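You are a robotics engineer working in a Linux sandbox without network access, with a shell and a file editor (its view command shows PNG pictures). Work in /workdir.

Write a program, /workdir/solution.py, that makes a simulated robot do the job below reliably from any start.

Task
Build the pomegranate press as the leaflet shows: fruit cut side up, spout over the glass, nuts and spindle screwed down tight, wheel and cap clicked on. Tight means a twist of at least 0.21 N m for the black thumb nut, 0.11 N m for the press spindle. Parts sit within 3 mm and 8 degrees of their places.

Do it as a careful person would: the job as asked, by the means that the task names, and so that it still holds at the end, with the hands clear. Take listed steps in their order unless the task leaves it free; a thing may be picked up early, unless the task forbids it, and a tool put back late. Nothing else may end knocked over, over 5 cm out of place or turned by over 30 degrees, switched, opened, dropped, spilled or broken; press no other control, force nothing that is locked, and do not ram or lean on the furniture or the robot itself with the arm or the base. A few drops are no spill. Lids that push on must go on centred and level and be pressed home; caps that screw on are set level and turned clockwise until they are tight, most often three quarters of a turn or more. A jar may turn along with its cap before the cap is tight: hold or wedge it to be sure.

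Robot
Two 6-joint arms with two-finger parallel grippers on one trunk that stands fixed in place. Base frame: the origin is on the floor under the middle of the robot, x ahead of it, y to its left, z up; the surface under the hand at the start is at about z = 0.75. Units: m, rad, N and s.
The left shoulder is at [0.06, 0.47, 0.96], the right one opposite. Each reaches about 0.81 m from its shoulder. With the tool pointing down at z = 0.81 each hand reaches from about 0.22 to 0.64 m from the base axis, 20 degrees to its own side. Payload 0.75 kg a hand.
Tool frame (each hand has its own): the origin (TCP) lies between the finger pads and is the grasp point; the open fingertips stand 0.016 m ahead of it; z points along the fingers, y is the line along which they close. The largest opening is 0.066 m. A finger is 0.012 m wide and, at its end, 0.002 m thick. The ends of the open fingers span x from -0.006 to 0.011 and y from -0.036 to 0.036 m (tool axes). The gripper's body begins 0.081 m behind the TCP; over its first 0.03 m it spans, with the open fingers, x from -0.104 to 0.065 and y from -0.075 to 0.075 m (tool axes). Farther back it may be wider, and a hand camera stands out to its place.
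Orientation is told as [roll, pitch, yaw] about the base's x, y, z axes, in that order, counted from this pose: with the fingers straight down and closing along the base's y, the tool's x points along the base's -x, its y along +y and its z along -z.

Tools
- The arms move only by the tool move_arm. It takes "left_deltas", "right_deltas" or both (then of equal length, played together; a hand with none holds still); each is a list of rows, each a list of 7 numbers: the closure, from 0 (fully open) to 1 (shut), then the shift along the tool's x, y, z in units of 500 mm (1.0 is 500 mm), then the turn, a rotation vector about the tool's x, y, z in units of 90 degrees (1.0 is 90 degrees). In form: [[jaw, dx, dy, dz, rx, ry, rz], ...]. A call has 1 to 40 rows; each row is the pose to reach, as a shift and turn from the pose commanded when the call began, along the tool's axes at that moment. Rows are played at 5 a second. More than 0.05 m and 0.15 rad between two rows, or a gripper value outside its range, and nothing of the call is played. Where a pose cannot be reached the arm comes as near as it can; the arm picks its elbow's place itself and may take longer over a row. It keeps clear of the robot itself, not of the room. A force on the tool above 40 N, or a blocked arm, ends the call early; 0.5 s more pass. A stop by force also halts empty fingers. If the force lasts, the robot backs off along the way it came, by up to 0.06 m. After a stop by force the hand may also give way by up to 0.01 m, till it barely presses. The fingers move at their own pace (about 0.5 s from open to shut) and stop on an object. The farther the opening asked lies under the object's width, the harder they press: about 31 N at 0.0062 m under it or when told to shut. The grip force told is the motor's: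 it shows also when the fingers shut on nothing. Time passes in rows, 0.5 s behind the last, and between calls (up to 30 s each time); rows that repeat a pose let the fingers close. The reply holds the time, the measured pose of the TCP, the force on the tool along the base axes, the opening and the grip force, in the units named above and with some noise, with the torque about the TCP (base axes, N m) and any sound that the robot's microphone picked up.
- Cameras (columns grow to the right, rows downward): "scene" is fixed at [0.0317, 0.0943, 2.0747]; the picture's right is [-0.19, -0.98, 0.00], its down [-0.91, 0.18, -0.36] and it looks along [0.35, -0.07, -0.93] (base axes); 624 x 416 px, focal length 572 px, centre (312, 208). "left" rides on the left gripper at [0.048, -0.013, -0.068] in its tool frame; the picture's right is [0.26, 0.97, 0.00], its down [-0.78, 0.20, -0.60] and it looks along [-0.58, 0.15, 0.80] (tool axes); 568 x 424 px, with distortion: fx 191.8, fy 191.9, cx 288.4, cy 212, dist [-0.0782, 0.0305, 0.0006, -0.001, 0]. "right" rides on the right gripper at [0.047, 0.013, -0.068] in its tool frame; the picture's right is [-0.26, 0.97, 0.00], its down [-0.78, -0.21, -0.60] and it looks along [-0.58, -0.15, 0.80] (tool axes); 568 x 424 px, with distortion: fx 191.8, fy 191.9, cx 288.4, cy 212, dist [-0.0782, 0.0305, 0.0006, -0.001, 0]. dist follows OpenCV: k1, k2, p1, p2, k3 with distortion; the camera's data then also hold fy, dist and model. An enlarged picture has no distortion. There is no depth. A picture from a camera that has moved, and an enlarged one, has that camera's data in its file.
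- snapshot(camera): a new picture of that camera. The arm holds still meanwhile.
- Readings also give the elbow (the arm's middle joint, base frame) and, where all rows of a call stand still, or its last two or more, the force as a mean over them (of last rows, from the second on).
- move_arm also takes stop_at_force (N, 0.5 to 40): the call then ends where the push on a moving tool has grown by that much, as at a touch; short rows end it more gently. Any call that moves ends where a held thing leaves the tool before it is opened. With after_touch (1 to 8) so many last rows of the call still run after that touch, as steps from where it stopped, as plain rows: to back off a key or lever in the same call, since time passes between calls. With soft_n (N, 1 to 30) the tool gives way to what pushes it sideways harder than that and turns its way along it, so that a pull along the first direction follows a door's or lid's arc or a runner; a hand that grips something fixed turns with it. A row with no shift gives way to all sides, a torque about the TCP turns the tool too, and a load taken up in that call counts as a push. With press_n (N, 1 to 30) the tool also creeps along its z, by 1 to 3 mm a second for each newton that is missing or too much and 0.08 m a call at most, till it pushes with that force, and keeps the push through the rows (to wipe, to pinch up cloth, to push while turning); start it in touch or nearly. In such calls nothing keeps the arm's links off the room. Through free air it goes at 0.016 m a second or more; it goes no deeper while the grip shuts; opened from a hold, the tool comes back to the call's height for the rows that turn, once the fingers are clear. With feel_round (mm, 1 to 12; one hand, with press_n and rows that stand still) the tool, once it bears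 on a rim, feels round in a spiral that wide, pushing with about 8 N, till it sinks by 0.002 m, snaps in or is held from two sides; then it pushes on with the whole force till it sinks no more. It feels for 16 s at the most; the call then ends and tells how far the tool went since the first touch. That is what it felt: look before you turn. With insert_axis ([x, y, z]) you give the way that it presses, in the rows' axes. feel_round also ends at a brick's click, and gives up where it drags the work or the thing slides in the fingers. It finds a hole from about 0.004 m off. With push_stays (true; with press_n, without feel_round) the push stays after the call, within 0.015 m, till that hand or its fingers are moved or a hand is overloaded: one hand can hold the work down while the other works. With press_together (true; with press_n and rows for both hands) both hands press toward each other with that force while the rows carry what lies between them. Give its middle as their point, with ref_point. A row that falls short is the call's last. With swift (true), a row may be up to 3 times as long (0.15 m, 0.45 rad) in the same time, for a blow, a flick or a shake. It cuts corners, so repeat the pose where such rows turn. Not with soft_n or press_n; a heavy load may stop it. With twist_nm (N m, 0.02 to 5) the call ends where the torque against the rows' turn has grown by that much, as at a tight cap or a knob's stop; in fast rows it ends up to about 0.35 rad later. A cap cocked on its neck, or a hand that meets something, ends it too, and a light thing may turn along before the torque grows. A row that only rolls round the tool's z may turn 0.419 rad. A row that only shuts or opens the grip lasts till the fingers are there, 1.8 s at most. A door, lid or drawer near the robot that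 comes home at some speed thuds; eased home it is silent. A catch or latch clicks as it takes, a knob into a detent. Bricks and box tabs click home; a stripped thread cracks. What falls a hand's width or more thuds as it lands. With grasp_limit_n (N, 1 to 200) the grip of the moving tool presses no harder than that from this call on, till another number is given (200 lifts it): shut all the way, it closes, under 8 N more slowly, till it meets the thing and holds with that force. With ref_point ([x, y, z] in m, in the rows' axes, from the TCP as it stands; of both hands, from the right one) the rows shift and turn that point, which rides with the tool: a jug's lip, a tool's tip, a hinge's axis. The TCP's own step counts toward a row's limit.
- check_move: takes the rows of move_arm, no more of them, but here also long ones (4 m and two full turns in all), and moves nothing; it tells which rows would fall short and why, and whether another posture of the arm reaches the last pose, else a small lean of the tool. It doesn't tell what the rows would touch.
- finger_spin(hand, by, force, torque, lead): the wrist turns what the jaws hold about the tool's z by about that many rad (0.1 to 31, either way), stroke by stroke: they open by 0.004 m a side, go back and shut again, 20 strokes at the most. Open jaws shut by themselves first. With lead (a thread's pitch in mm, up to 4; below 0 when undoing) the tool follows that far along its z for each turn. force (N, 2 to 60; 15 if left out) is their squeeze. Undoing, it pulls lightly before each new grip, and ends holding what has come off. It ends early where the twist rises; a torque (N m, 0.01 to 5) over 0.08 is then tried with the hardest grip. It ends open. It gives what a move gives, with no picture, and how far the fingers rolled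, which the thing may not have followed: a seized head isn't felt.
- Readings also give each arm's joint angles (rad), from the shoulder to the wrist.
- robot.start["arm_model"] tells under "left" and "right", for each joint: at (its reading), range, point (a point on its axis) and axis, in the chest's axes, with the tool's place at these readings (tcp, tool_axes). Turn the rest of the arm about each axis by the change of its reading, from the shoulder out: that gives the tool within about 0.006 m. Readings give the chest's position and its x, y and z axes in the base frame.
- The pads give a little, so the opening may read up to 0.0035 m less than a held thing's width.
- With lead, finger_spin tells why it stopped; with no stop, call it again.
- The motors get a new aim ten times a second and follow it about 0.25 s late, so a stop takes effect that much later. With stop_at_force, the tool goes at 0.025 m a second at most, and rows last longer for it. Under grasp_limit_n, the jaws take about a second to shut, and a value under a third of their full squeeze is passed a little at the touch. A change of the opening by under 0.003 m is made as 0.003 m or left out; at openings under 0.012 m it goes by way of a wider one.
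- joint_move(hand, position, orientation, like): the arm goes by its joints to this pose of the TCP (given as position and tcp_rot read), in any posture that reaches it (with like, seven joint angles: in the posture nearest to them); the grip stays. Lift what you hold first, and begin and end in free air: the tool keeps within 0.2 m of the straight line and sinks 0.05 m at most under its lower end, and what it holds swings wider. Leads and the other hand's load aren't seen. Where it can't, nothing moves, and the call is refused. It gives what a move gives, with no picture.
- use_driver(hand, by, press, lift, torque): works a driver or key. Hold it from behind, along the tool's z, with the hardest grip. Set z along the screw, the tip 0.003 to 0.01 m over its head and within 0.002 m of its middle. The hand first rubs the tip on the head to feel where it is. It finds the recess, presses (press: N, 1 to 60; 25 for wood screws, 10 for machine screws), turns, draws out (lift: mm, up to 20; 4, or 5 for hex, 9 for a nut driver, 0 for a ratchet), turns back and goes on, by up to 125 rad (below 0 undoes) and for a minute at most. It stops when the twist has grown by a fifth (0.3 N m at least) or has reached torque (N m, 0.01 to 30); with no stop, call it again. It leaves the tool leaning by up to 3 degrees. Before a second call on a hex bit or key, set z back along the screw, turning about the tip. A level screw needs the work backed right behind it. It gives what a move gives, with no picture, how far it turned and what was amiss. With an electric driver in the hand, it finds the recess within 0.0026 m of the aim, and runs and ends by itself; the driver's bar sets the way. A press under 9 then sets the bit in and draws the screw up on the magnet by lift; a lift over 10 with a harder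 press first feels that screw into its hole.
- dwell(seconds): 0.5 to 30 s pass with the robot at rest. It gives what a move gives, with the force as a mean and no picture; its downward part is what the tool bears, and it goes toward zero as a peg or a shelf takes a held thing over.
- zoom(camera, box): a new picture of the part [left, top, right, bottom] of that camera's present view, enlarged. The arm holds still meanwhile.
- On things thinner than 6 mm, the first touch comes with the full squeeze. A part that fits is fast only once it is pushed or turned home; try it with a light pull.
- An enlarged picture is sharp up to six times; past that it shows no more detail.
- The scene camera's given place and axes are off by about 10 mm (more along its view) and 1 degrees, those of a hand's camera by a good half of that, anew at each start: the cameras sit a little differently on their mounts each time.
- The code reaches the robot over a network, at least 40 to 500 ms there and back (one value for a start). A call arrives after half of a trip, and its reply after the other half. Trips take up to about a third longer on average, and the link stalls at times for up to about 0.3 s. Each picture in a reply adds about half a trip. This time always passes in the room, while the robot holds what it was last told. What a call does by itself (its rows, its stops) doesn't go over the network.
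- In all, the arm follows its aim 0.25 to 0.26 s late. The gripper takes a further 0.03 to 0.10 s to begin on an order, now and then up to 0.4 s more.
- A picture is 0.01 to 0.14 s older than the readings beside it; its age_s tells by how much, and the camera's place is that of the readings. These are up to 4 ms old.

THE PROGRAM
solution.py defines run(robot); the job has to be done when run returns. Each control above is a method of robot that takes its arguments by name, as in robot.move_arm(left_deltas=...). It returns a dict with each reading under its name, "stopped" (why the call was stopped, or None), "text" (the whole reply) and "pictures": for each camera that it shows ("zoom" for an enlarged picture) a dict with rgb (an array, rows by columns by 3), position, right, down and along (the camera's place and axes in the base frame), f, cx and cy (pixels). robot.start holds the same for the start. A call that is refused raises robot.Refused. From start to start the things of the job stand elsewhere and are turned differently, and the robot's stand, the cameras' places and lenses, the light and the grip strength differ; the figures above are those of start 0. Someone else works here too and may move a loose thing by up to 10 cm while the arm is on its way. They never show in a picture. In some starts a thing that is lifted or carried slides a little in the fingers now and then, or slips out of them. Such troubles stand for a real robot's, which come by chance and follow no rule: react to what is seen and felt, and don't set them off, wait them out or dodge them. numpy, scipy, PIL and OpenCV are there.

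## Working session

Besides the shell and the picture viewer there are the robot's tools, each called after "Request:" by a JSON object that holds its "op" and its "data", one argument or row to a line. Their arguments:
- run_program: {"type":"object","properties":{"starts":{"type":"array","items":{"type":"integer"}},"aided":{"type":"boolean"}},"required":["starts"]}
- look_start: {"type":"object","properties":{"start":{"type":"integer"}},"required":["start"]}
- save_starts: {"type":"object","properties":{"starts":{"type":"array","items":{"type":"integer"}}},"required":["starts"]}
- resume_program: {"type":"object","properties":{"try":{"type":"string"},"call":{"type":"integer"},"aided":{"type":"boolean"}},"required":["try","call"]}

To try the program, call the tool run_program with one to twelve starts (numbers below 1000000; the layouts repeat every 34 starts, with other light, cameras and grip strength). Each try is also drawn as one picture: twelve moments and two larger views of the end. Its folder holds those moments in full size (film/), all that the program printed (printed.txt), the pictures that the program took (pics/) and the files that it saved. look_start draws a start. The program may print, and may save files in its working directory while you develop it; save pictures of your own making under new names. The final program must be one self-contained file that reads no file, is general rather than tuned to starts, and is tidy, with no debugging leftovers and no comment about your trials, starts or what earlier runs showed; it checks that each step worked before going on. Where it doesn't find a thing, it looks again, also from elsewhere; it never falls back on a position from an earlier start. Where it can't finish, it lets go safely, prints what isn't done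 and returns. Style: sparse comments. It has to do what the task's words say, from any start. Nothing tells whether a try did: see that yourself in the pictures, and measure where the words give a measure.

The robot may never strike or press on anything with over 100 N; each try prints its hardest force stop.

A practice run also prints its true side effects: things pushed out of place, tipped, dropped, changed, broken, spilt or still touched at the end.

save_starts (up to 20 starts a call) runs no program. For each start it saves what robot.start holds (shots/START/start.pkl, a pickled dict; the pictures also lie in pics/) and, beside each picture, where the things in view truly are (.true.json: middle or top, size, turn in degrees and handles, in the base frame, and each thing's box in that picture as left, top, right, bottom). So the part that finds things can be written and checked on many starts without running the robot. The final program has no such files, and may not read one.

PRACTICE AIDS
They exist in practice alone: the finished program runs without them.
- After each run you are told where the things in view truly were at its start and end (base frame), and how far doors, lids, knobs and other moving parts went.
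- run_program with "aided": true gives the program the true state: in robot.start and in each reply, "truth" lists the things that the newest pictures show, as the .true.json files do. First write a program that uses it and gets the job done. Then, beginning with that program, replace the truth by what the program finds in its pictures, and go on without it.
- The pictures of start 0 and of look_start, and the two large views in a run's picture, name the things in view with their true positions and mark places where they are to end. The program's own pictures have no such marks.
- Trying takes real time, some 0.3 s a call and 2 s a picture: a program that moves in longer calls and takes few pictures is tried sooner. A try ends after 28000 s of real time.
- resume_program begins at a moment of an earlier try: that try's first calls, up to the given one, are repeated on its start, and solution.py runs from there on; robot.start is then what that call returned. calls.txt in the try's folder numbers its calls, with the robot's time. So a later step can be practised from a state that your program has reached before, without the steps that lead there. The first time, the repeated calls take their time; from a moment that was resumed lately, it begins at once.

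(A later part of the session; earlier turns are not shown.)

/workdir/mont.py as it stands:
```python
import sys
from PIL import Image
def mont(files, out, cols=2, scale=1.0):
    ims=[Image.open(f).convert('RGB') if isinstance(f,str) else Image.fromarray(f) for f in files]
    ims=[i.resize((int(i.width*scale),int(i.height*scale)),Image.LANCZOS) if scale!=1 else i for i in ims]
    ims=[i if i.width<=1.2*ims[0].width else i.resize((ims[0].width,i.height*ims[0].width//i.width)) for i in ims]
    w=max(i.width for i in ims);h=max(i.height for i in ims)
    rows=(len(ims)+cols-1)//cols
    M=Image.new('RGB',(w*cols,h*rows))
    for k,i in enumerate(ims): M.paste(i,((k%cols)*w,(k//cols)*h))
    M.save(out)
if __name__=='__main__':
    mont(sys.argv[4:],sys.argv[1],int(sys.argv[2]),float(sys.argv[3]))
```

Request:
{"op": "run_program", "data": {
  "starts": [68,69,70,71,72,73,74,75,76,77,78,79],
  "aided": true
}}

```text
start 68: the program ran to its end; ended at 895 s after 454 calls; force stops 0; side effects: none; picture: runs/050_start68/film.png
truly, at the start (base frame, m): red press base middle [0.505, 0.005, 0.846], turned -95.0 degrees; small juice glass middle [0.382, 0.265, 0.771], turned 33.0 degrees; small steel strainer middle [0.345, -0.037, 0.761], turned 24.0 degrees; steel juice pan middle [0.503, 0.194, 0.76], turned -165.0 degrees; white drain disc middle [0.73, 0.274, 0.754], turned 107.0 degrees; pomegranate half middle [0.371, 0.162, 0.763], turned 133.0 degrees; perforated press basket middle [0.358, 0.353, 0.775], turned -76.0 degrees; black press plate middle [0.496, 0.364, 0.765], turned 66.0 degrees; red crossbar middle [0.399, -0.231, 0.763], turned -78.0 degrees; press column middle [0.527, -0.154, 0.83], turned -89.0 degrees;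 brass washer middle [0.474, -0.17, 0.77], turned -89.0 degrees; press column middle [0.528, -0.209, 0.83], turned -89.0 degrees; brass washer middle [0.475, -0.23, 0.77], turned -89.0 degrees; black thumb nut middle [0.609, -0.141, 0.758], turned -152.0 degrees; black thumb nut middle [0.312, -0.152, 0.758], turned 76.0 degrees; press spindle middle [0.618, -0.278, 0.762], turned 153.0 degrees
truly, at the end (base frame, m): red press base middle [0.35, -0.024, 0.846], turned -91.0 degrees; small juice glass middle [0.295, -0.023, 0.787], turned 76.0 degrees; small steel strainer middle [0.296, -0.022, 0.806], turned 40.0 degrees; steel juice pan middle [0.361, -0.025, 0.832], turned -92.0 degrees; white drain disc middle [0.809, 0.302, 0.754], turned 109.0 degrees; pomegranate half middle [0.371, 0.162, 0.763], turned 133.0 degrees; perforated press basket middle [0.358, 0.353, 0.775], turned -76.0 degrees; black press plate middle [0.496, 0.364, 0.765], turned 66.0 degrees; red crossbar middle [0.399, -0.231, 0.763], turned -78.0 degrees; press column middle [0.527, -0.154, 0.83], turned -89.0 degrees; brass washer middle [0.474, -0.17, 0.77], turned -89.0 degrees; press column middle [0.528, -0.209, 0.83], turned -89.0 degrees; brass washer middle [0.475, -0.23, 0.77], turned -89.0 degrees; black thumb nut middle [0.609, -0.141, 0.758], turned -152.0 degrees; black thumb nut middle [0.312, -0.152, 0.758], turned 76.0 degrees; press spindle middle [0.618, -0.278, 0.762], turned 153.0 degrees
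Setback with the disc: the disc is not where it was
Setback with the disc: the disc is not to be seen
Setback with the disc: the disc is not to be seen
Setback with the disc: the disc is not to be seen
Setback with the disc: the disc is not to be seen
Setback with the disc: the disc is not to be seen
Setback with the disc: the disc is not to be seen

start 69: the program ran to its end; ended at 874 s after 469 calls; force stops 0; side effects: none; picture: runs/050_start69/film.png
truly, at the start (base frame, m): red press base middle [0.594, -0.047, 0.846], turned -96.0 degrees; small juice glass middle [0.409, -0.005, 0.771], turned -175.0 degrees; small steel strainer middle [0.323, -0.051, 0.761], turned 116.0 degrees; steel juice pan middle [0.481, 0.162, 0.76], turned -103.0 degrees; white drain disc middle [0.329, 0.133, 0.754], turned 20.0 degrees; pomegranate half middle [0.341, 0.302, 0.763], turned 5.0 degrees; perforated press basket middle [0.54, 0.294, 0.775], turned 107.0 degrees; black press plate middle [0.445, 0.279, 0.765], turned -13.0 degrees; red crossbar middle [0.398, -0.2, 0.763], turned 62.0 degrees; press column middle [0.562, -0.208, 0.83], turned -95.0 degrees; brass washer middle [0.507, -0.219, 0.77], turned -95.0 degrees; press column middle [0.557, -0.263, 0.83], turned -95.0 degrees; brass washer middle [0.503, -0.279, 0.77], turned -95.0 degrees; black thumb nut middle [0.415, -0.327, 0.758], turned -44.0 degrees; black thumb nut middle [0.403, -0.074, 0.758], turned 54.0 degrees; press spindle middle [0.502, -0.39, 0.764], turned -65.0 degrees
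truly, at the end (base frame, m): red press base middle [0.35, -0.053, 0.846], turned -91.0 degrees; small juice glass middle [0.697, 0.028, 0.77], turned 173.0 degrees; small steel strainer middle [0.306, -0.229, 0.761], turned 118.0 degrees; steel juice pan middle [0.481, 0.162, 0.76], turned -103.0 degrees; white drain disc middle [0.329, 0.133, 0.754], turned 20.0 degrees; pomegranate half middle [0.341, 0.302, 0.763], turned 5.0 degrees; perforated press basket middle [0.54, 0.294, 0.775], turned 107.0 degrees; black press plate middle [0.445, 0.279, 0.765], turned -13.0 degrees; red crossbar middle [0.648, -0.32, 0.763], turned 90.0 degrees; press column middle [0.561, -0.208, 0.83], turned -95.0 degrees; brass washer middle [0.507, -0.219, 0.77], turned -95.0 degrees; press column middle [0.557, -0.263, 0.83], turned -94.0 degrees; brass washer middle [0.503, -0.279, 0.77], turned -95.0 degrees; black thumb nut middle [0.415, -0.327, 0.758], turned -44.0 degrees; black thumb nut middle [0.422, -0.226, 0.758], turned 54.0 degrees; press spindle middle [0.502, -0.39, 0.764], turned -66.0 degrees
Setback with the glass: the glass is not where it was
Setback with the glass: the glass has left the fingers
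Setback with the glass: the glass is not to be seen
Setback with the glass: the glass is not to be seen
Setback with the glass: the glass is not to be seen
Setback with the glass: the glass is not to be seen
Setback with the glass: the glass is not to be seen

start 70: the program ran to its end; ended at 2360 s after 1443 calls; force stops 0; side effects: none; picture: runs/050_start70/film.png
truly, at the start (base frame, m): red press base middle [0.474, 0.009, 0.846], turned -89.0 degrees; small juice glass middle [0.629, 0.06, 0.771], turned -80.0 degrees; small steel strainer middle [0.315, -0.006, 0.761], turned -46.0 degrees; steel juice pan middle [0.587, 0.171, 0.76], turned -93.0 degrees; white drain disc middle [0.334, 0.177, 0.754], turned -70.0 degrees; pomegranate half middle [0.399, 0.275, 0.763], turned 23.0 degrees; perforated press basket middle [0.748, 0.257, 0.775], turned -112.0 degrees; black press plate middle [0.582, 0.326, 0.765], turned 13.0 degrees; red crossbar middle [0.406, -0.219, 0.763], turned -90.0 degrees; press column middle [0.519, -0.132, 0.83], turned -86.0 degrees; brass washer middle [0.467, -0.15, 0.77], turned -86.0 degrees; press column middle [0.522, -0.187, 0.83], turned -86.0 degrees; brass washer middle [0.471, -0.21, 0.77], turned -86.0 degrees; black thumb nut middle [0.621, -0.197, 0.758], turned 131.0 degrees; black thumb nut middle [0.348, -0.159, 0.758], turned -53.0 degrees; press spindle middle [0.594, -0.067, 0.761], turned -51.0 degrees
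truly, at the end (base frame, m): red press base middle [0.35, 0.034, 0.846], turned -90.0 degrees; small juice glass middle [0.295, 0.033, 0.787], turned -20.0 degrees; small steel strainer middle [0.295, 0.034, 0.806], turned -46.0 degrees; steel juice pan middle [0.362, 0.035, 0.832], turned -90.0 degrees; white drain disc middle [0.38, 0.034, 0.83], turned -99.0 degrees; pomegranate half middle [0.379, 0.035, 0.848], turned 26.0 degrees; perforated press basket middle [0.379, 0.035, 0.851], turned -87.0 degrees; black press plate middle [0.378, 0.035, 0.877], turned 14.0 degrees; red crossbar middle [0.379, 0.035, 0.919], turned -90.0 degrees; press column middle [0.379, -0.037, 0.836], turned -82.0 degrees; press column middle [0.379, 0.106, 0.836], turned -96.0 degrees; brass washer middle [0.379, 0.107, 0.922], turned -115.0 degrees; black thumb nut middle [0.379, -0.037, 0.932], turned 117.0 degrees; black thumb nut middle [0.378, 0.107, 0.932], turned -129.0 degrees; press spindle middle [0.379, 0.035, 0.926], turned -86.0 degrees; black hand wheel middle [0.379, 0.035, 0.959], turned 32.0 degrees
Setback with the glass: the glass is not where it was
Setback with the column: the press is not where it was
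Setback with the column: the column has left the fingers

start 71: the program ran to its end; ended at 2352 s after 1187 calls; force stops 0; side effects: none; picture: runs/050_start71/film.png
truly, at the start (base frame, m): red press base middle [0.502, 0.0, 0.846], turned -90.0 degrees; small juice glass middle [0.312, 0.089, 0.771], turned 97.0 degrees; small steel strainer middle [0.635, -0.08, 0.761], turned 31.0 degrees; steel juice pan middle [0.555, 0.176, 0.76], turned -110.0 degrees; white drain disc middle [0.42, 0.324, 0.754], turned -21.0 degrees; pomegranate half middle [0.398, 0.192, 0.763], turned -39.0 degrees; perforated press basket middle [0.646, 0.354, 0.775], turned -69.0 degrees; black press plate middle [0.538, 0.314, 0.765], turned 165.0 degrees; red crossbar middle [0.41, -0.235, 0.763], turned -90.0 degrees; press column middle [0.517, -0.179, 0.83], turned -88.0 degrees; brass washer middle [0.465, -0.196, 0.77], turned -88.0 degrees; press column middle [0.519, -0.234, 0.83], turned -88.0 degrees; brass washer middle [0.467, -0.256, 0.77], turned -88.0 degrees; black thumb nut middle [0.627, -0.216, 0.758], turned 79.0 degrees; black thumb nut middle [0.324, -0.175, 0.758], turned 170.0 degrees; press spindle middle [0.364, -0.102, 0.762], turned -28.0 degrees
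truly, at the end (base frame, m): red press base middle [0.346, 0.032, 0.846], turned -91.0 degrees; small juice glass middle [0.291, 0.033, 0.787], turned 96.0 degrees; small steel strainer middle [0.291, 0.033, 0.806], turned 31.0 degrees; steel juice pan middle [0.358, 0.032, 0.832], turned -91.0 degrees; white drain disc middle [0.376, 0.031, 0.83], turned -21.0 degrees; pomegranate half middle [0.376, 0.032, 0.848], turned -23.0 degrees; perforated press basket middle [0.376, 0.032, 0.851], turned -79.0 degrees; black press plate middle [0.375, 0.031, 0.877], turned 165.0 degrees; red crossbar middle [0.375, 0.032, 0.919], turned 89.0 degrees; press column middle [0.375, -0.039, 0.836], turned -58.0 degrees; brass washer middle [0.374, -0.039, 0.922], turned -90.0 degrees; press column middle [0.376, 0.105, 0.836], turned -136.0 degrees; brass washer middle [0.376, 0.105, 0.922], turned -115.0 degrees; black thumb nut middle [0.376, 0.104, 0.932], turned 50.0 degrees; black thumb nut middle [0.374, -0.04, 0.932], turned 155.0 degrees; press spindle middle [0.375, 0.032, 0.926], turned -71.0 degrees

start 72: the program ran to its end; ended at 1812 s after 999 calls; force stops 0; side effects: none; picture: runs/050_start72/film.png
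truly, at the start (base frame, m): red press base middle [0.479, -0.013, 0.846], turned -93.0 degrees; small juice glass middle [0.309, 0.183, 0.771], turned -28.0 degrees; small steel strainer middle [0.322, 0.01, 0.761], turned 88.0 degrees; steel juice pan middle [0.59, 0.162, 0.76], turned -95.0 degrees; white drain disc middle [0.448, 0.35, 0.754], turned -121.0 degrees; pomegranate half middle [0.332, 0.29, 0.763], turned 89.0 degrees; perforated press basket middle [0.467, 0.23, 0.775], turned -179.0 degrees; black press plate middle [0.655, 0.338, 0.765], turned -13.0 degrees; red crossbar middle [0.415, -0.224, 0.763], turned -88.0 degrees; press column middle [0.545, -0.16, 0.83], turned -90.0 degrees; brass washer middle [0.492, -0.175, 0.77], turned -90.0 degrees; press column middle [0.545, -0.215, 0.83], turned -90.0 degrees; brass washer middle [0.492, -0.235, 0.77], turned -90.0 degrees; black thumb nut middle [0.386, 0.124, 0.758], turned 27.0 degrees; black thumb nut middle [0.621, -0.121, 0.758], turned -128.0 degrees; press spindle middle [0.428, -0.349, 0.762], turned 20.0 degrees
truly, at the end (base frame, m): red press base middle [0.342, -0.025, 0.846], turned -89.0 degrees; small juice glass middle [0.287, -0.025, 0.787], turned -57.0 degrees; small steel strainer middle [0.288, -0.027, 0.806], turned 28.0 degrees; steel juice pan middle [0.354, -0.024, 0.832], turned -90.0 degrees; white drain disc middle [0.371, -0.024, 0.83], turned -120.0 degrees; pomegranate half middle [0.371, -0.024, 0.848], turned 130.0 degrees; perforated press basket middle [0.371, -0.024, 0.851], turned 179.0 degrees; black press plate middle [0.371, -0.024, 0.877], turned 2.0 degrees; red crossbar middle [0.372, -0.024, 0.919], turned -89.0 degrees; press column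 middle [0.372, -0.096, 0.836], turned -90.0 degrees; brass washer middle [0.373, -0.097, 0.922], turned -89.0 degrees; press column middle [0.37, 0.048, 0.836], turned -127.0 degrees; brass washer middle [0.37, 0.048, 0.922], turned -112.0 degrees; black thumb nut middle [0.37, 0.048, 0.932], turned 28.0 degrees; black thumb nut middle [0.372, -0.096, 0.932], turned -165.0 degrees; press spindle middle [0.428, -0.349, 0.762], turned 20.0 degrees
Setback with the spindle: the spindle is not where it was
Setback with the spindle: the spindle is not where it was
Setback with the spindle: the spindle is not where it was
Setback with the spindle: the spindle is not where it was
Setback with the spindle: the spindle is not where it was
Setback with the spindle: the spindle is not where it was
Setback with the spindle: the spindle is not where it was

start 73: the program ran to its end; ended at 2378 s after 1540 calls; force stops 0; side effects: none; picture: runs/050_start73/film.png
truly, at the start (base frame, m): red press base middle [0.502, 0.0, 0.846], turned -90.0 degrees; small juice glass middle [0.333, 0.073, 0.771], turned 55.0 degrees; small steel strainer middle [0.319, -0.082, 0.761], turned 161.0 degrees; steel juice pan middle [0.501, 0.223, 0.76], turned -86.0 degrees; white drain disc middle [0.323, 0.194, 0.754], turned 124.0 degrees; pomegranate half middle [0.349, 0.366, 0.763], turned 98.0 degrees; perforated press basket middle [0.605, 0.336, 0.775], turned 30.0 degrees; black press plate middle [0.444, 0.357, 0.765], turned -3.0 degrees; red crossbar middle [0.451, -0.206, 0.763], turned -112.0 degrees; press column middle [0.644, -0.173, 0.83], turned -105.0 degrees; brass washer middle [0.589, -0.174, 0.77], turned -105.0 degrees; press column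 middle [0.63, -0.227, 0.83], turned -105.0 degrees; brass washer middle [0.574, -0.232, 0.77], turned -105.0 degrees; black thumb nut middle [0.639, 0.068, 0.758], turned 88.0 degrees; black thumb nut middle [0.335, -0.28, 0.758], turned -128.0 degrees; press spindle middle [0.644, -0.076, 0.762], turned 82.0 degrees
truly, at the end (base frame, m): red press base middle [0.337, -0.024, 0.846], turned -88.0 degrees; small juice glass middle [0.283, -0.026, 0.787], turned 165.0 degrees; small steel strainer middle [0.283, -0.026, 0.806], turned 175.0 degrees; steel juice pan middle [0.348, -0.023, 0.832], turned -89.0 degrees; white drain disc middle [0.365, -0.023, 0.83], turned 118.0 degrees; pomegranate half middle [0.364, -0.023, 0.848], turned 107.0 degrees; perforated press basket middle [0.366, -0.023, 0.851], turned 14.0 degrees; black press plate middle [0.366, -0.023, 0.877], turned -2.0 degrees; red crossbar middle [0.366, -0.022, 0.919], turned -88.0 degrees; press column middle [0.368, -0.095, 0.836], turned -124.0 degrees; brass washer middle [0.369, -0.095, 0.922], turned -65.0 degrees; press column middle [0.364, 0.049, 0.836], turned -128.0 degrees; black thumb nut middle [0.368, -0.095, 0.932], turned 79.0 degrees; black thumb nut middle [0.364, 0.049, 0.932], turned -168.0 degrees; press spindle middle [0.366, -0.022, 0.926], turned -118.0 degrees; black hand wheel middle [0.366, -0.022, 0.959], turned 75.0 degrees
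Setback with the glass: the glass is not where it was
Setback with the spindle: a pose is out of reach

start 74: the program ran to its end; ended at 522 s after 288 calls; force stops 0; side effects: none; picture: runs/050_start74/film.png
truly, at the start (base frame, m): red press base middle [0.561, 0.12, 0.846], turned -98.0 degrees; small juice glass middle [0.374, 0.184, 0.771], turned -16.0 degrees; small steel strainer middle [0.331, 0.003, 0.761], turned -77.0 degrees; steel juice pan middle [0.504, 0.331, 0.76], turned -18.0 degrees; white drain disc middle [0.335, 0.284, 0.754], turned -156.0 degrees; pomegranate half middle [0.35, 0.379, 0.763], turned 79.0 degrees; perforated press basket middle [0.48, 0.462, 0.775], turned -104.0 degrees; black press plate middle [0.373, 0.469, 0.765], turned 30.0 degrees; red crossbar middle [0.41, -0.135, 0.763], turned -90.0 degrees; press column middle [0.533, -0.076, 0.83], turned -96.0 degrees; brass washer middle [0.479, -0.086, 0.77], turned -96.0 degrees; press column middle [0.528, -0.131, 0.83], turned -96.0 degrees; brass washer middle [0.473, -0.146, 0.77], turned -96.0 degrees; black thumb nut middle [0.412, 0.086, 0.758], turned 10.0 degrees; black thumb nut middle [0.426, -0.001, 0.758], turned -128.0 degrees; press spindle middle [0.639, -0.085, 0.762], turned -41.0 degrees
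truly, at the end (base frame, m): red press base middle [0.346, 0.14, 0.846], turned -92.0 degrees; small juice glass middle [0.291, 0.143, 0.787], turned -32.0 degrees; small steel strainer middle [0.292, 0.143, 0.806], turned -106.0 degrees; steel juice pan middle [0.504, 0.331, 0.76], turned -18.0 degrees; white drain disc middle [0.335, 0.284, 0.754], turned -156.0 degrees; pomegranate half middle [0.35, 0.379, 0.763], turned 79.0 degrees; perforated press basket middle [0.48, 0.462, 0.775], turned -104.0 degrees; black press plate middle [0.373, 0.469, 0.765], turned 30.0 degrees; red crossbar middle [0.41, -0.135, 0.763], turned -90.0 degrees; press column middle [0.533, -0.076, 0.83], turned -96.0 degrees; brass washer middle [0.479, -0.086, 0.77], turned -96.0 degrees; press column middle [0.528, -0.131, 0.83], turned -96.0 degrees; brass washer middle [0.473, -0.146, 0.77], turned -96.0 degrees; black thumb nut middle [0.298, -0.061, 0.758], turned 11.0 degrees; black thumb nut middle [0.426, -0.001, 0.758], turned -128.0 degrees; press spindle middle [0.639, -0.085, 0.762], turned -41.0 degrees
Setback with the pan: the left arm cannot go there
Setback with the pan: no free way for the left arm
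Setback with the pan: no free way for the left arm
Setback with the pan: no free way for the left arm
Setback with the pan: no free way for the left arm
Setback with the pan: no free way for the left arm
Setback with the pan: no free way for the left arm

start 75: the program ran to its end; ended at 1906 s after 1401 calls; force stops 0; side effects: none; picture: runs/050_start75/film.png
truly, at the start (base frame, m): red press base middle [0.52, -0.002, 0.846], turned -99.0 degrees; small juice glass middle [0.301, 0.087, 0.771], turned -47.0 degrees; small steel strainer middle [0.323, 0.193, 0.761], turned 118.0 degrees; steel juice pan middle [0.567, 0.191, 0.76], turned -84.0 degrees; white drain disc middle [0.474, 0.332, 0.754], turned 150.0 degrees; pomegranate half middle [0.431, 0.175, 0.763], turned 177.0 degrees; perforated press basket middle [0.631, 0.347, 0.775], turned -38.0 degrees; black press plate middle [0.33, 0.294, 0.765], turned -58.0 degrees; red crossbar middle [0.437, -0.22, 0.763], turned -74.0 degrees; press column middle [0.593, -0.172, 0.83], turned -75.0 degrees; brass washer middle [0.545, -0.2, 0.77], turned -75.0 degrees; press column middle [0.607, -0.225, 0.83], turned -75.0 degrees; brass washer middle [0.561, -0.258, 0.77], turned -75.0 degrees; black thumb nut middle [0.33, -0.038, 0.758], turned 45.0 degrees; black thumb nut middle [0.323, -0.218, 0.758], turned -102.0 degrees; press spindle middle [0.683, -0.321, 0.766], turned -14.0 degrees
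truly, at the end (base frame, m): red press base middle [0.336, 0.041, 0.846], turned -92.0 degrees; small juice glass middle [0.281, 0.042, 0.787], turned -35.0 degrees; small steel strainer middle [0.281, 0.043, 0.806], turned 116.0 degrees; steel juice pan middle [0.347, 0.04, 0.832], turned -92.0 degrees; white drain disc middle [0.364, 0.039, 0.83], turned 148.0 degrees; pomegranate half middle [0.365, 0.039, 0.848], turned 129.0 degrees; perforated press basket middle [0.365, 0.039, 0.851], turned -43.0 degrees; black press plate middle [0.365, 0.038, 0.877], turned -60.0 degrees; red crossbar middle [0.365, 0.04, 0.919], turned 88.0 degrees; press column middle [0.362, -0.033, 0.836], turned -55.0 degrees; press column middle [0.367, 0.112, 0.836], turned -113.0 degrees; brass washer middle [0.367, 0.112, 0.922], turned -69.0 degrees; black thumb nut middle [0.362, -0.032, 0.932], turned 29.0 degrees; black thumb nut middle [0.367, 0.112, 0.932], turned -147.0 degrees; black hand wheel middle [0.365, 0.04, 0.959], turned -19.0 degrees; red centre cap middle [0.365, 0.04, 0.97], turned -143.0 degrees

start 76: the program ran to its end; ended at 1652 s after 1153 calls; force stops 0; side effects: none; picture: runs/050_start76/film.png
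truly, at the start (base frame, m): red press base middle [0.547, 0.078, 0.846], turned -104.0 degrees; small juice glass middle [0.358, 0.161, 0.771], turned -18.0 degrees; small steel strainer middle [0.358, 0.08, 0.761], turned -69.0 degrees; steel juice pan middle [0.619, 0.339, 0.76], turned 166.0 degrees; white drain disc middle [0.435, 0.269, 0.754], turned 137.0 degrees; pomegranate half middle [0.312, 0.309, 0.763], turned -83.0 degrees; perforated press basket middle [0.466, 0.392, 0.775], turned 135.0 degrees; black press plate middle [0.323, 0.402, 0.765], turned 74.0 degrees; red crossbar middle [0.41, -0.185, 0.763], turned -90.0 degrees; press column middle [0.549, -0.109, 0.83], turned -88.0 degrees; brass washer middle [0.496, -0.126, 0.77], turned -88.0 degrees; press column middle [0.551, -0.164, 0.83], turned -88.0 degrees; brass washer middle [0.498, -0.186, 0.77], turned -88.0 degrees; black thumb nut middle [0.314, -0.046, 0.758], turned 178.0 degrees; black thumb nut middle [0.33, -0.137, 0.758], turned 149.0 degrees; press spindle middle [0.481, -0.228, 0.766], turned -177.0 degrees
truly, at the end (base frame, m): red press base middle [0.348, 0.038, 0.846], turned -90.0 degrees; small juice glass middle [0.293, 0.038, 0.787], turned -23.0 degrees; small steel strainer middle [0.293, 0.037, 0.806], turned -69.0 degrees; steel juice pan middle [0.361, 0.038, 0.832], turned -91.0 degrees; white drain disc middle [0.378, 0.037, 0.83], turned 137.0 degrees; pomegranate half middle [0.377, 0.039, 0.848], turned -80.0 degrees; perforated press basket middle [0.377, 0.039, 0.851], turned 134.0 degrees; black press plate middle [0.378, 0.038, 0.877], turned 75.0 degrees; red crossbar middle [0.377, 0.039, 0.919], turned 90.0 degrees; press column middle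 [0.377, -0.034, 0.836], turned -81.0 degrees; brass washer middle [0.379, -0.025, 0.931], turned 0.0 degrees; press column middle [0.377, 0.11, 0.836], turned -114.0 degrees; brass washer middle [0.377, 0.11, 0.922], turned -90.0 degrees; black thumb nut middle [0.289, -0.138, 0.758], turned 179.0 degrees; black thumb nut middle [0.33, -0.137, 0.758], turned 149.0 degrees; press spindle middle [0.479, -0.228, 0.767], turned -164.0 degrees
Setback with the glass: the glass is not where it was
Setback with the crossbar: the right arm has fallen short of its way
Setback with the washer: the washer is not seen in its place
Setback with the washer: the washer is not where it was
Setback with the washer: the washer is not to be seen
Setback with the washer: the washer is not to be seen
Setback with the washer: the washer is not to be seen
Setback with the washer: the washer is not to be seen
Setback with the washer: the washer is not to be seen

start 77: the program ran to its end; ended at 1286 s after 758 calls; force stops 0; side effects: none; picture: runs/050_start77/film.png
truly, at the start (base frame, m): red press base middle [0.497, -0.014, 0.846], turned -90.0 degrees; small juice glass middle [0.305, 0.084, 0.771], turned -95.0 degrees; small steel strainer middle [0.346, 0.003, 0.761], turned -139.0 degrees; steel juice pan middle [0.585, 0.214, 0.76], turned -90.0 degrees; white drain disc middle [0.456, 0.2, 0.754], turned -108.0 degrees; pomegranate half middle [0.326, 0.257, 0.763], turned -41.0 degrees; perforated press basket middle [0.658, 0.085, 0.775], turned 173.0 degrees; black press plate middle [0.537, 0.332, 0.765], turned -69.0 degrees; red crossbar middle [0.426, -0.246, 0.763], turned -90.0 degrees; press column middle [0.534, -0.168, 0.83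], turned -88.0 degrees; brass washer middle [0.482, -0.184, 0.77], turned -88.0 degrees; press column middle [0.536, -0.223, 0.83], turned -88.0 degrees; brass washer middle [0.484, -0.244, 0.77], turned -88.0 degrees; black thumb nut middle [0.336, -0.159, 0.758], turned -39.0 degrees; black thumb nut middle [0.616, -0.175, 0.758], turned 169.0 degrees; press spindle middle [0.51, -0.357, 0.762], turned 176.0 degrees
truly, at the end (base frame, m): red press base middle [0.348, 0.029, 0.846], turned -91.0 degrees; small juice glass middle [0.294, 0.03, 0.787], turned -108.0 degrees; small steel strainer middle [0.294, 0.029, 0.806], turned -94.0 degrees; steel juice pan middle [0.359, 0.03, 0.832], turned -92.0 degrees; white drain disc middle [0.375, 0.03, 0.83], turned -109.0 degrees; pomegranate half middle [0.375, 0.028, 0.848], turned -35.0 degrees; perforated press basket middle [0.435, 0.298, 0.784], turned -109.0 degrees; black press plate middle [0.537, 0.332, 0.765], turned -69.0 degrees; red crossbar middle [0.426, -0.246, 0.763], turned -90.0 degrees; press column middle [0.534, -0.168, 0.83], turned -88.0 degrees; brass washer middle [0.482, -0.184, 0.77], turned -88.0 degrees; press column middle [0.536, -0.223, 0.83], turned -88.0 degrees; brass washer middle [0.484, -0.244, 0.77], turned -88.0 degrees; black thumb nut middle [0.336, -0.159, 0.758], turned -39.0 degrees; black thumb nut middle [0.616, -0.175, 0.758], turned 169.0 degrees; press spindle middle [0.51, -0.357, 0.762], turned 176.0 degrees
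Setback with the basket: the basket has left the fingers
Setback with the basket: the basket is not to be seen
Setback with the basket: the basket is not to be seen
Setback with the basket: the basket is not to be seen
Setback with the basket: the basket is not to be seen
Setback with the basket: the basket is not to be seen
Setback with the basket: the basket is not to be seen

start 78: the program ran to its end; ended at 1922 s after 1281 calls; force stops 0; side effects: none; picture: runs/050_start78/film.png
truly, at the start (base frame, m): red press base middle [0.511, -0.009, 0.846], turned -97.0 degrees; small juice glass middle [0.347, 0.37, 0.771], turned -102.0 degrees; small steel strainer middle [0.484, 0.267, 0.761], turned -33.0 degrees; steel juice pan middle [0.519, 0.165, 0.76], turned -91.0 degrees; white drain disc middle [0.348, 0.16, 0.754], turned -122.0 degrees; pomegranate half middle [0.308, 0.284, 0.763], turned -92.0 degrees; perforated press basket middle [0.637, 0.349, 0.775], turned 64.0 degrees; black press plate middle [0.447, 0.363, 0.765], turned -46.0 degrees; red crossbar middle [0.41, -0.244, 0.763], turned -82.0 degrees; press column middle [0.536, -0.169, 0.83], turned -84.0 degrees; brass washer middle [0.485, -0.189, 0.77], turned -84.0 degrees; press column middle [0.542, -0.223, 0.83], turned -84.0 degrees; brass washer middle [0.491, -0.249, 0.77], turned -84.0 degrees; black thumb nut middle [0.314, -0.193, 0.758], turned -105.0 degrees; black thumb nut middle [0.614, -0.165, 0.758], turned 177.0 degrees; press spindle middle [0.514, -0.35, 0.765], turned -8.0 degrees
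truly, at the end (base frame, m): red press base middle [0.347, -0.042, 0.846], turned -90.0 degrees; small juice glass middle [0.293, -0.042, 0.787], turned -120.0 degrees; small steel strainer middle [0.293, -0.042, 0.806], turned -32.0 degrees; steel juice pan middle [0.359, -0.043, 0.832], turned -88.0 degrees; white drain disc middle [0.377, -0.042, 0.83], turned -122.0 degrees; pomegranate half middle [0.377, -0.042, 0.848], turned -29.0 degrees; perforated press basket middle [0.376, -0.042, 0.851], turned 61.0 degrees; black press plate middle [0.376, -0.042, 0.877], turned -46.0 degrees; red crossbar middle [0.376, -0.042, 0.919], turned -90.0 degrees; press column middle [0.375, -0.114, 0.836], turned -68.0 degrees; brass washer middle [0.377, 0.03, 0.922], turned -92.0 degrees; press column middle [0.377, 0.03, 0.836], turned -128.0 degrees; brass washer middle [0.375, -0.113, 0.922], turned -91.0 degrees; black thumb nut middle [0.376, 0.03, 0.932], turned -147.0 degrees; black thumb nut middle [0.375, -0.114, 0.932], turned 165.0 degrees; press spindle middle [0.376, -0.042, 0.926], turned -159.0 degrees
Setback with the glass: the glass is not where it was
Setback with the cap: the cap has not clicked on

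start 79: the program ran to its end; ended at 2261 s after 1417 calls; force stops 0; side effects: none; picture: runs/050_start79/film.png
truly, at the start (base frame, m): red press base middle [0.514, -0.007, 0.846], turned -87.0 degrees; small juice glass middle [0.432, 0.23, 0.771], turned -12.0 degrees; small steel strainer middle [0.357, 0.12, 0.761], turned 138.0 degrees; steel juice pan middle [0.594, 0.222, 0.76], turned -52.0 degrees; white drain disc middle [0.346, 0.368, 0.754], turned 115.0 degrees; pomegranate half middle [0.308, 0.27, 0.763], turned -84.0 degrees; perforated press basket middle [0.607, 0.361, 0.775], turned 27.0 degrees; black press plate middle [0.433, 0.349, 0.765], turned -10.0 degrees; red crossbar middle [0.402, -0.25, 0.763], turned -92.0 degrees; press column middle [0.541, -0.164, 0.83], turned -85.0 degrees; brass washer middle [0.49, -0.184, 0.77], turned -85.0 degrees; press column middle [0.546, -0.219, 0.83], turned -85.0 degrees; brass washer middle [0.495, -0.244, 0.77], turned -85.0 degrees; black thumb nut middle [0.624, -0.151, 0.758], turned -161.0 degrees; black thumb nut middle [0.309, -0.21, 0.758], turned 7.0 degrees; press spindle middle [0.385, 0.025, 0.762], turned -75.0 degrees
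truly, at the end (base frame, m): red press base middle [0.344, 0.032, 0.846], turned -91.0 degrees; small juice glass middle [0.289, 0.033, 0.787], turned -15.0 degrees; small steel strainer middle [0.288, 0.033, 0.806], turned 92.0 degrees; steel juice pan middle [0.355, 0.031, 0.832], turned -90.0 degrees; white drain disc middle [0.373, 0.031, 0.83], turned 114.0 degrees; pomegranate half middle [0.374, 0.032, 0.848], turned -84.0 degrees; perforated press basket middle [0.372, 0.031, 0.851], turned 23.0 degrees; black press plate middle [0.373, 0.031, 0.877], turned -11.0 degrees; red crossbar middle [0.373, 0.032, 0.919], turned 89.0 degrees; press column middle [0.371, -0.041, 0.836], turned -71.0 degrees; brass washer middle [0.37, -0.04, 0.922], turned -92.0 degrees; press column middle [0.375, 0.104, 0.836], turned -118.0 degrees; brass washer middle [0.375, 0.104, 0.922], turned -92.0 degrees; black thumb nut middle [0.371, -0.04, 0.932], turned -175.0 degrees; black thumb nut middle [0.374, 0.104, 0.932], turned -36.0 degrees; press spindle middle [0.373, 0.032, 0.926], turned -174.0 degrees
```

```bash
cd /workdir; rm -rf runs/050_*/pics; cp -r src src_050; ./S 050 2 | cut -c1-200; for n in 69 70 73 76 78; do echo "-- $n"; grep -v '^    [lr]' runs/050_start$n/log.txt | grep -B5 -m1 'TROUBLE the glass is not where' | cut -c1-150; grep -m3 'sight glass' runs/050_start$n/log.txt | tail -2 | cut -c1-150; done
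```

```text
== 050_start68 FINISHED ['disc', 'fruit', 'basket', 'plate', 'column', 'column', 'crossbar', 'washer', 'washer', 'nut', 'nut', 'spindle', 'wheel', 'cap']  451 cpu 169 next disc felt 1 tries 3
   after 295 (disc): the disc is not where it was
   after 306 (disc): the disc is not to be seen
== 050_start69 FINISHED ['glass', 'strainer', 'pan', 'disc', 'fruit', 'basket', 'plate', 'column', 'column', 'crossbar', 'washer', 'washer', 'nut', 'nut', 'spindle', 'wheel', 'cap']  467 cpu 165 next 
   after 69 (glass): the glass is not where it was
   after 265 (glass): the glass has left the fingers
== 050_start70 FINISHED []  1440 cpu 235 next None felt 1 tries 19
   after 146 (glass): the glass is not where it was
   after 589 (column): the press is not where it was
== 050_start71 FINISHED []  1184 cpu 210 next None felt 2 tries 18
== 050_start72 FINISHED ['spindle', 'wheel', 'cap']  996 cpu 227 next spindle felt 1 tries 15
   after 931 (spindle): the spindle is not where it was
   after 940 (spindle): the spindle is not where it was
== 050_start73 FINISHED []  1537 cpu 232 next None felt 2 tries 18
   after 69 (glass): the glass is not where it was
   after 1217 (spindle): a pose is out of reach
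== 050_start74 ENDED ['make_room', 'follow', 'paced'] IndexError('too many indices for array: array is 1-dimensional, but 2 were indexed') 940  288 cpu 97 next pan felt 1 tries 2
   after 274 (pan): the left arm cannot go there
   after 286 (pan): no free way for the left arm
== 050_start75 FINISHED []  1398 cpu 212 next None felt 2 tries 18
== 050_start76 FINISHED ['washer', 'nut', 'nut', 'spindle', 'wheel', 'cap']  1150 cpu 306 next washer felt 6 tries 15
   after 250 (glass): the glass is not where it was
   after 760 (crossbar): the right arm has fallen short of its way
== 050_start77 FINISHED ['basket', 'plate', 'column', 'column', 'crossbar', 'washer', 'washer', 'nut', 'nut', 'spindle', 'wheel', 'cap']  755 cpu 225 next basket felt 1 tries 6
   after 532 (basket): the basket has left the fingers
   after 558 (basket): the basket is not to be seen
== 050_start78 FINISHED []  1278 cpu 216 next None felt 2 tries 17
   after 142 (glass): the glass is not where it was
   after 1211 (cap): the cap has not clicked on
== 050_start79 FINISHED []  1414 cpu 272 next None felt 0 tries 18
-- 69
stand [378. -40.] way ['glass', 'strainer', 'crossbar', 'nut'] shut []
pick glass left az 90 tilt -12 1
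  wider 0.09 0.10 n 470 448 [ 0.3 -0.7 -7.7 -0.5  0.4  0. ]
  [k 23]
  sight glass score 0.09 n 470 surprise 5.5 [ 8.4 -7.5  0.6  0.1  0.  -0. ]
TROUBLE the glass is not where it was
  sight glass score 0.58 n 460 surprise 1.6 [ 0.8  0.8  1.6 -0.1  0.1  0. ]
  sight glass score 0.55 n 513 surprise 0.1 [-0.3 -0.4 -0.1 -0.3  0.2 -0. ]
-- 70
plan glass [(3.2, True)]
pick glass left az 330 tilt 32 1
  wider 0.06 0.77 n 503 49 [-54.6 -41.6   3.2  -0.7  -0.1   0. ]
  [k 30]
  sight glass score 0.06 n 503 surprise 3.9 [-7.2  5.1  0.   0.   0.3  0. ]
TROUBLE the glass is not where it was
  sight glass score 0.58 n 492 surprise 2.5 [-1.   0.1  1.9 -0.2 -0.2  0. ]
  sight glass score 0.58 n 493 surprise 0.3 [ 0.6  0.4  0.5  0.1 -0.2 -0. ]
-- 73
stand [370. -32.] way ['glass', 'strainer', 'crossbar'] shut []
pick glass left az 75 tilt -12 1
  wider 0.06 0.14 n 437 31 [-60.5  41.3   1.3   0.1  -0.   -0. ]
  [k 23]
  sight glass score 0.06 n 437 surprise 5.2 [-8.4 -5.6 -0.8  0.   0.3 -0. ]
TROUBLE the glass is not where it was
  sight glass score 0.57 n 486 surprise 2.5 [ 0.7  1.4  1.7 -0.   0.3  0. ]
  sight glass score 0.62 n 512 surprise 0.4 [ 0.1  0.3 -0.4  0.2  0.4  0. ]
-- 76
plan glass [(0.2, True)]
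pick glass left az 0 tilt 0 1
  wider 0.05 0.18 n 490 208 [35.8 26.1 -0.2  1.2  1.   0. ]
  [k 39]
  sight glass score 0.05 n 490 surprise 1.3 [ 2.3  3.9  1.  -0.  -0.1 -0. ]
TROUBLE the glass is not where it was
  sight glass score 0.54 n 453 surprise 3.8 [ -0.2  -0.4 -11.7  -0.4   0.2   0.8]
  sight glass score 0.05 n 490 surprise 1.3 [ 2.3  3.9  1.  -0.  -0.1 -0. ]
-- 78
plan glass [(0.3, True)]
pick glass left az 0 tilt 0 1
  wider 0.05 0.12 n 496 252 [ 44.4 -16.6   7.4  -1.7  -0.3  -0. ]
  [k 30]
  sight glass score 0.05 n 496 surprise 3.9 [ 0.5  0.2 -0.3  0.3 -0.5  0. ]
TROUBLE the glass is not where it was
  sight glass score 0.55 n 508 surprise 2.3 [-1.1 -1.2  1.4 -0.2  0.3 -0. ]
  sight glass score 0.61 n 499 surprise 0.4 [ 0.6  0.1 -0.3 -0.   0.3  0. ]
```

```bash
cd /workdir; awk '/^plan pan/{p=1} p{print} /TROUBLE no free/{if(p)exit}' runs/050_start74/log.txt | grep -v '\[k' | cut -c1-170; echo; awk '/^plan washer/{n++} n>=2{print} /TROUBLE the washer is not where/{exit}' runs/050_start76/log.txt | grep -v '^    [lr]' | grep -v 'sight press\|  base\|  rack' | tail -48 | cut -c1-190 | paste -s -d'\n' | sed 's/^  \[k/[k/' | awk '/^\[k/{printf "%s",$0; next}{print}'
```

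```text
plan pan [(2.3, True)]
pick pan left az 180 tilt 0 -1
    left [415.9 590.4 963.9] w 66.0 F [-5.1 -1.4 -1. ] 
    left [520.2 393.4 804.2] w 66.0 F [-6.1  1.5  2.5] 
  sight pan score 0.61 n 599 surprise 0.9 [-1.2  1.6 -0.9 -0.2 -0.   0. ]
    left [520.9 392.1 804.3] w 18.2 F [-4.4  0.8  2.3] 
TROUBLE the left arm cannot go there
=== checkpoint 286 cpu 89 next pan
TRACE gl -1,-0 | st -1,1
    left [520.7 391.7 804.4] w 28.1 F [ 3.6 -1.3  0. ] 
    left [520.5 392.4 804.4] w 66.0 F [-2.8  1.2 -0.8] 
TROUBLE no free way for the left arm

plan washer [(3.9, True)]
pick washer right az 0 tilt -12 1
[k 173]  sight washer score 0.79 n 257 surprise 8.5 [-6.9 -7.9  3.   0.3 -0.  -0. ]
settle 2 [ 0.4 -0.3  1.2 -0.   0.1 -0.1]
settle 1 [-0.4  0.4  0.2 -0.2  0.2  0.2]
  vantage 0.74 [ -0. -22.  15.]
[k 174]  sight washer score 0.73 n 252 surprise 0.1 [-0.  -0.3  0.   0.4 -0.2  0.1]
[k 175][k 176][k 177]  sight washer score 0.70 n 252 surprise 0.0 [-0.  -0.1 -0.1 -0.6  0.1 -0. ]
settle 4 [-0.2 -1.5 -2.1 -0.6  0.2 -0.1]
  probe over washer thought [70.7  0.1] foot 195.8 TRUE [66.   4.5] foot 192 tilt 0 yaw 1.0 F [4.6 5.7 9.5]
  sink [ 0.6  3.4  5.6  1.1 -0.5 -0.1]
  press 3 at [ 73.3  -2.1 196.8] [3.6 4.5 1.7] the right tool went since the first touch: [-0.0025, 0.0005, -0.0088] | stopped in row 12 (right hand): it sank and bears again, or is held fro
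  sink [ 0.2  3.4  7.1  1.  -0.7  0.2]
[k 178]  wider 0.14 0.19 n 245 128 [-28.2  -7.8   2.1   1.3  16.2  -0.1]
[k 179]  sight washer score 0.14 n 245 surprise 1.7 [ 1.1 -0.8 -1.8 -0.9 -0.5 -0. ]
TROUBLE the washer is not seen in its place
=== checkpoint 966 cpu 230 next washer
TRACE ba -1,1 | cr -1,1 | di 1,2 | gl 0,-0 | ha -1,1 | pa 0,1 y-1 | pl 0,2 | st 1,-0
[k 180]plan washer [(5.4, False), (6.0, False), (6.1, False), (6.1, True)]
pick washer right az 0 tilt 0 1
  wider 0.18 0.18 n 180 202 [ 0.2 -9.8  3.  -7.2  0.2 -0. ]
[k 181]  sight washer score 0.18 n 180 surprise 4.5 [-1.4  0.2 -2.4  2.  -0.6 -0. ]
TROUBLE the washer is not where it was
```

```bash
cd /workdir; grep -A14 '\[k 174\]' runs/050_start76/log.txt | cut -c1-150; grep 'sight press\|sight washer\|probe over\|sight crossbar\|sight column\|^sight right\|^fingers right\|TROUBLE' runs/050_start76/log.txt | cut -c1-130 | awk 'NR<=11 || /probe/ || /TROUBLE/' | head -32; python mont.py v/a.png 3 0.75 runs/050_start76/k/17[5689]_*.jpg runs/050_start76/k/181_*.jpg
```

```text
  [k 174]
  sight washer score 0.73 n 252 surprise 0.1 [-0.  -0.3  0.   0.4 -0.2  0.1]
  [k 175]
  [k 176]
  sight press score 0.30 n 1627 surprise 14.1 [-4.5 -2.8 -0.9 -0.3  0.4 -1.1]
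    right [382.  -38.3 974. ] w 23.0 F [-8.  -7.8 -3.6] 
    right [379.4 -37.2 963.4] w 23.0 F [3.7 4.9 1.3] 
  [k 177]
  sight washer score 0.70 n 252 surprise 0.0 [-0.  -0.1 -0.1 -0.6  0.1 -0. ]
    right [379.7 -37.4 961.1] w 23.0 F [8.1 9.2 1.3] 
    right [379.5 -38.  960.4] w 23.0 F [8.2 9.5 2.9] 
    right [379.8 -37.7 960.3] w 23.0 F [ 8.6 10.4  3.3] 
    right [380.6 -37.1 960.2] w 23.0 F [0.5 2.1 7.6] 
    right [380.8 -36.9 960.2] w 23.0 F [4.6 5.7 9.5] 
settle 4 [-0.2 -1.5 -2.1 -0.6  0.2 -0.1]
sight right score 0.41 n 381 surprise 10.2 [-20.6  -6.7  12.2   1.9   1.5   3. ]
sight right score 0.58 n 512 surprise 19.3 [-11.3   0.3   0.8   1.4   0.7  -0.5]
sight right score 0.37 n 512 surprise 9.7 [ 0.3 -3.1 -1.2 -0.1  0.5 -0.3]
fingers right score 0.68 n 283 surprise 21.1 [-10.1  -0.9   0.5   0.1  -0.5  -0.1]
sight right score 0.37 n 501 surprise 5.9 [ 1.8  1.7  0.6  0.1 -0.1 -0.1]
fingers right score 0.69 n 306 surprise 7.3 [-0.1 -0.   0.1  0.  -0.1 -0. ]
sight right score 0.39 n 608 surprise 20.4 [-0.4 -2.6  3.1  0.2 -0.3 -0.4]
fingers right score 0.69 n 306 surprise 8.3 [-0.   0.1  0.   0.  -0.1  0. ]
sight right score 0.39 n 426 surprise 2.4 [-1.6  0.3 -0.   0.1  0.1  0.2]
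sight right score 0.33 n 492 surprise 6.4 [ 1.4 -0.1 -0.6  0.1  0.1 -0.2]
  sight press score 0.50 n 438 surprise 0.5 [-0.1 -1.1 -0.7 -0.1 -0.2 -0.5]
TROUBLE the glass is not where it was
  probe over glass thought [ -0.5 -83.2] foot 21.0 TRUE [  0.  -82.5] foot 20 tilt 0 yaw 63.0 F [ 5.7 -9.1 -2.6]
  probe over strainer thought [ -0.2 -83.6] foot 58.3 TRUE [  0.  -83.5] foot 59 tilt 0 yaw 21.0 F [-0.4  0.7 -0.4]
  probe over pan thought [-0.2  0.6] foot 79.6 TRUE [0.  1.5] foot 79 tilt 0 yaw 0.0 F [ 9.6 -9.4 -1.7]
  probe over disc thought [0.3 0.5] foot 84.0 TRUE [1.  1.5] foot 84 tilt 0 yaw -132.0 F [ 5.4 -8.2 -1.7]
  probe over fruit thought [0.5 0.8] foot 87.6 TRUE [-1.   2.5] foot 88 tilt 4 yaw 11.0 F [ 7.4 -8.9 -0.4]
  probe over basket thought [-0.1  0.6] foot 114.3 TRUE [0.  1.5] foot 113 tilt 0 yaw -136.0 F [ 1.1 -1.4  0.7]
  probe over plate thought [-0.7  0. ] foot 127.6 TRUE [-1.   0.5] foot 127 tilt 0 yaw 165.0 F [  9.  -11.8   0.4]
  probe over column thought [-75.    1.4] foot 192.2 TRUE [-75.    2.5] foot 192 tilt 0 yaw -24.0 F [ 7.  14.7  7. ]
  probe over column thought [69.6  2. ] foot 192.7 TRUE [71.   3.5] foot 192 tilt 1 yaw 8.0 F [ 8.9 10.5  4. ]
  probe over column thought [69.3  1.5] foot 193.2 TRUE [70.   3.5] foot 192 tilt 1 yaw 7.0 F [ 9.  11.2  4.7]
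  probe over crossbar thought [-1.2 -0.1] foot 196.6 TRUE [-4.   2.5] foot 192 tilt 0 yaw 1.0 F [ 7.5 10.7  9.2]
TROUBLE the right arm has fallen short of its way
  probe over crossbar thought [-0.3 -0.1] foot 193.4 TRUE [0.  0.5] foot 193 tilt 0 yaw -180.0 F [-2.6 -6.6 -4. ]
  probe over washer thought [-72.7  -0.1] foot 195.0 TRUE [-73.    0.5] foot 193 tilt 2 yaw 0.0 F [11.2 16.   2.3]
  probe over washer thought [70.7  0.1] foot 195.8 TRUE [66.   4.5] foot 192 tilt 0 yaw 1.0 F [4.6 5.7 9.5]
TROUBLE the washer is not seen in its place
TROUBLE the washer is not where it was
TROUBLE the washer is not to be seen
TROUBLE the washer is not to be seen
TROUBLE the washer is not to be seen
```

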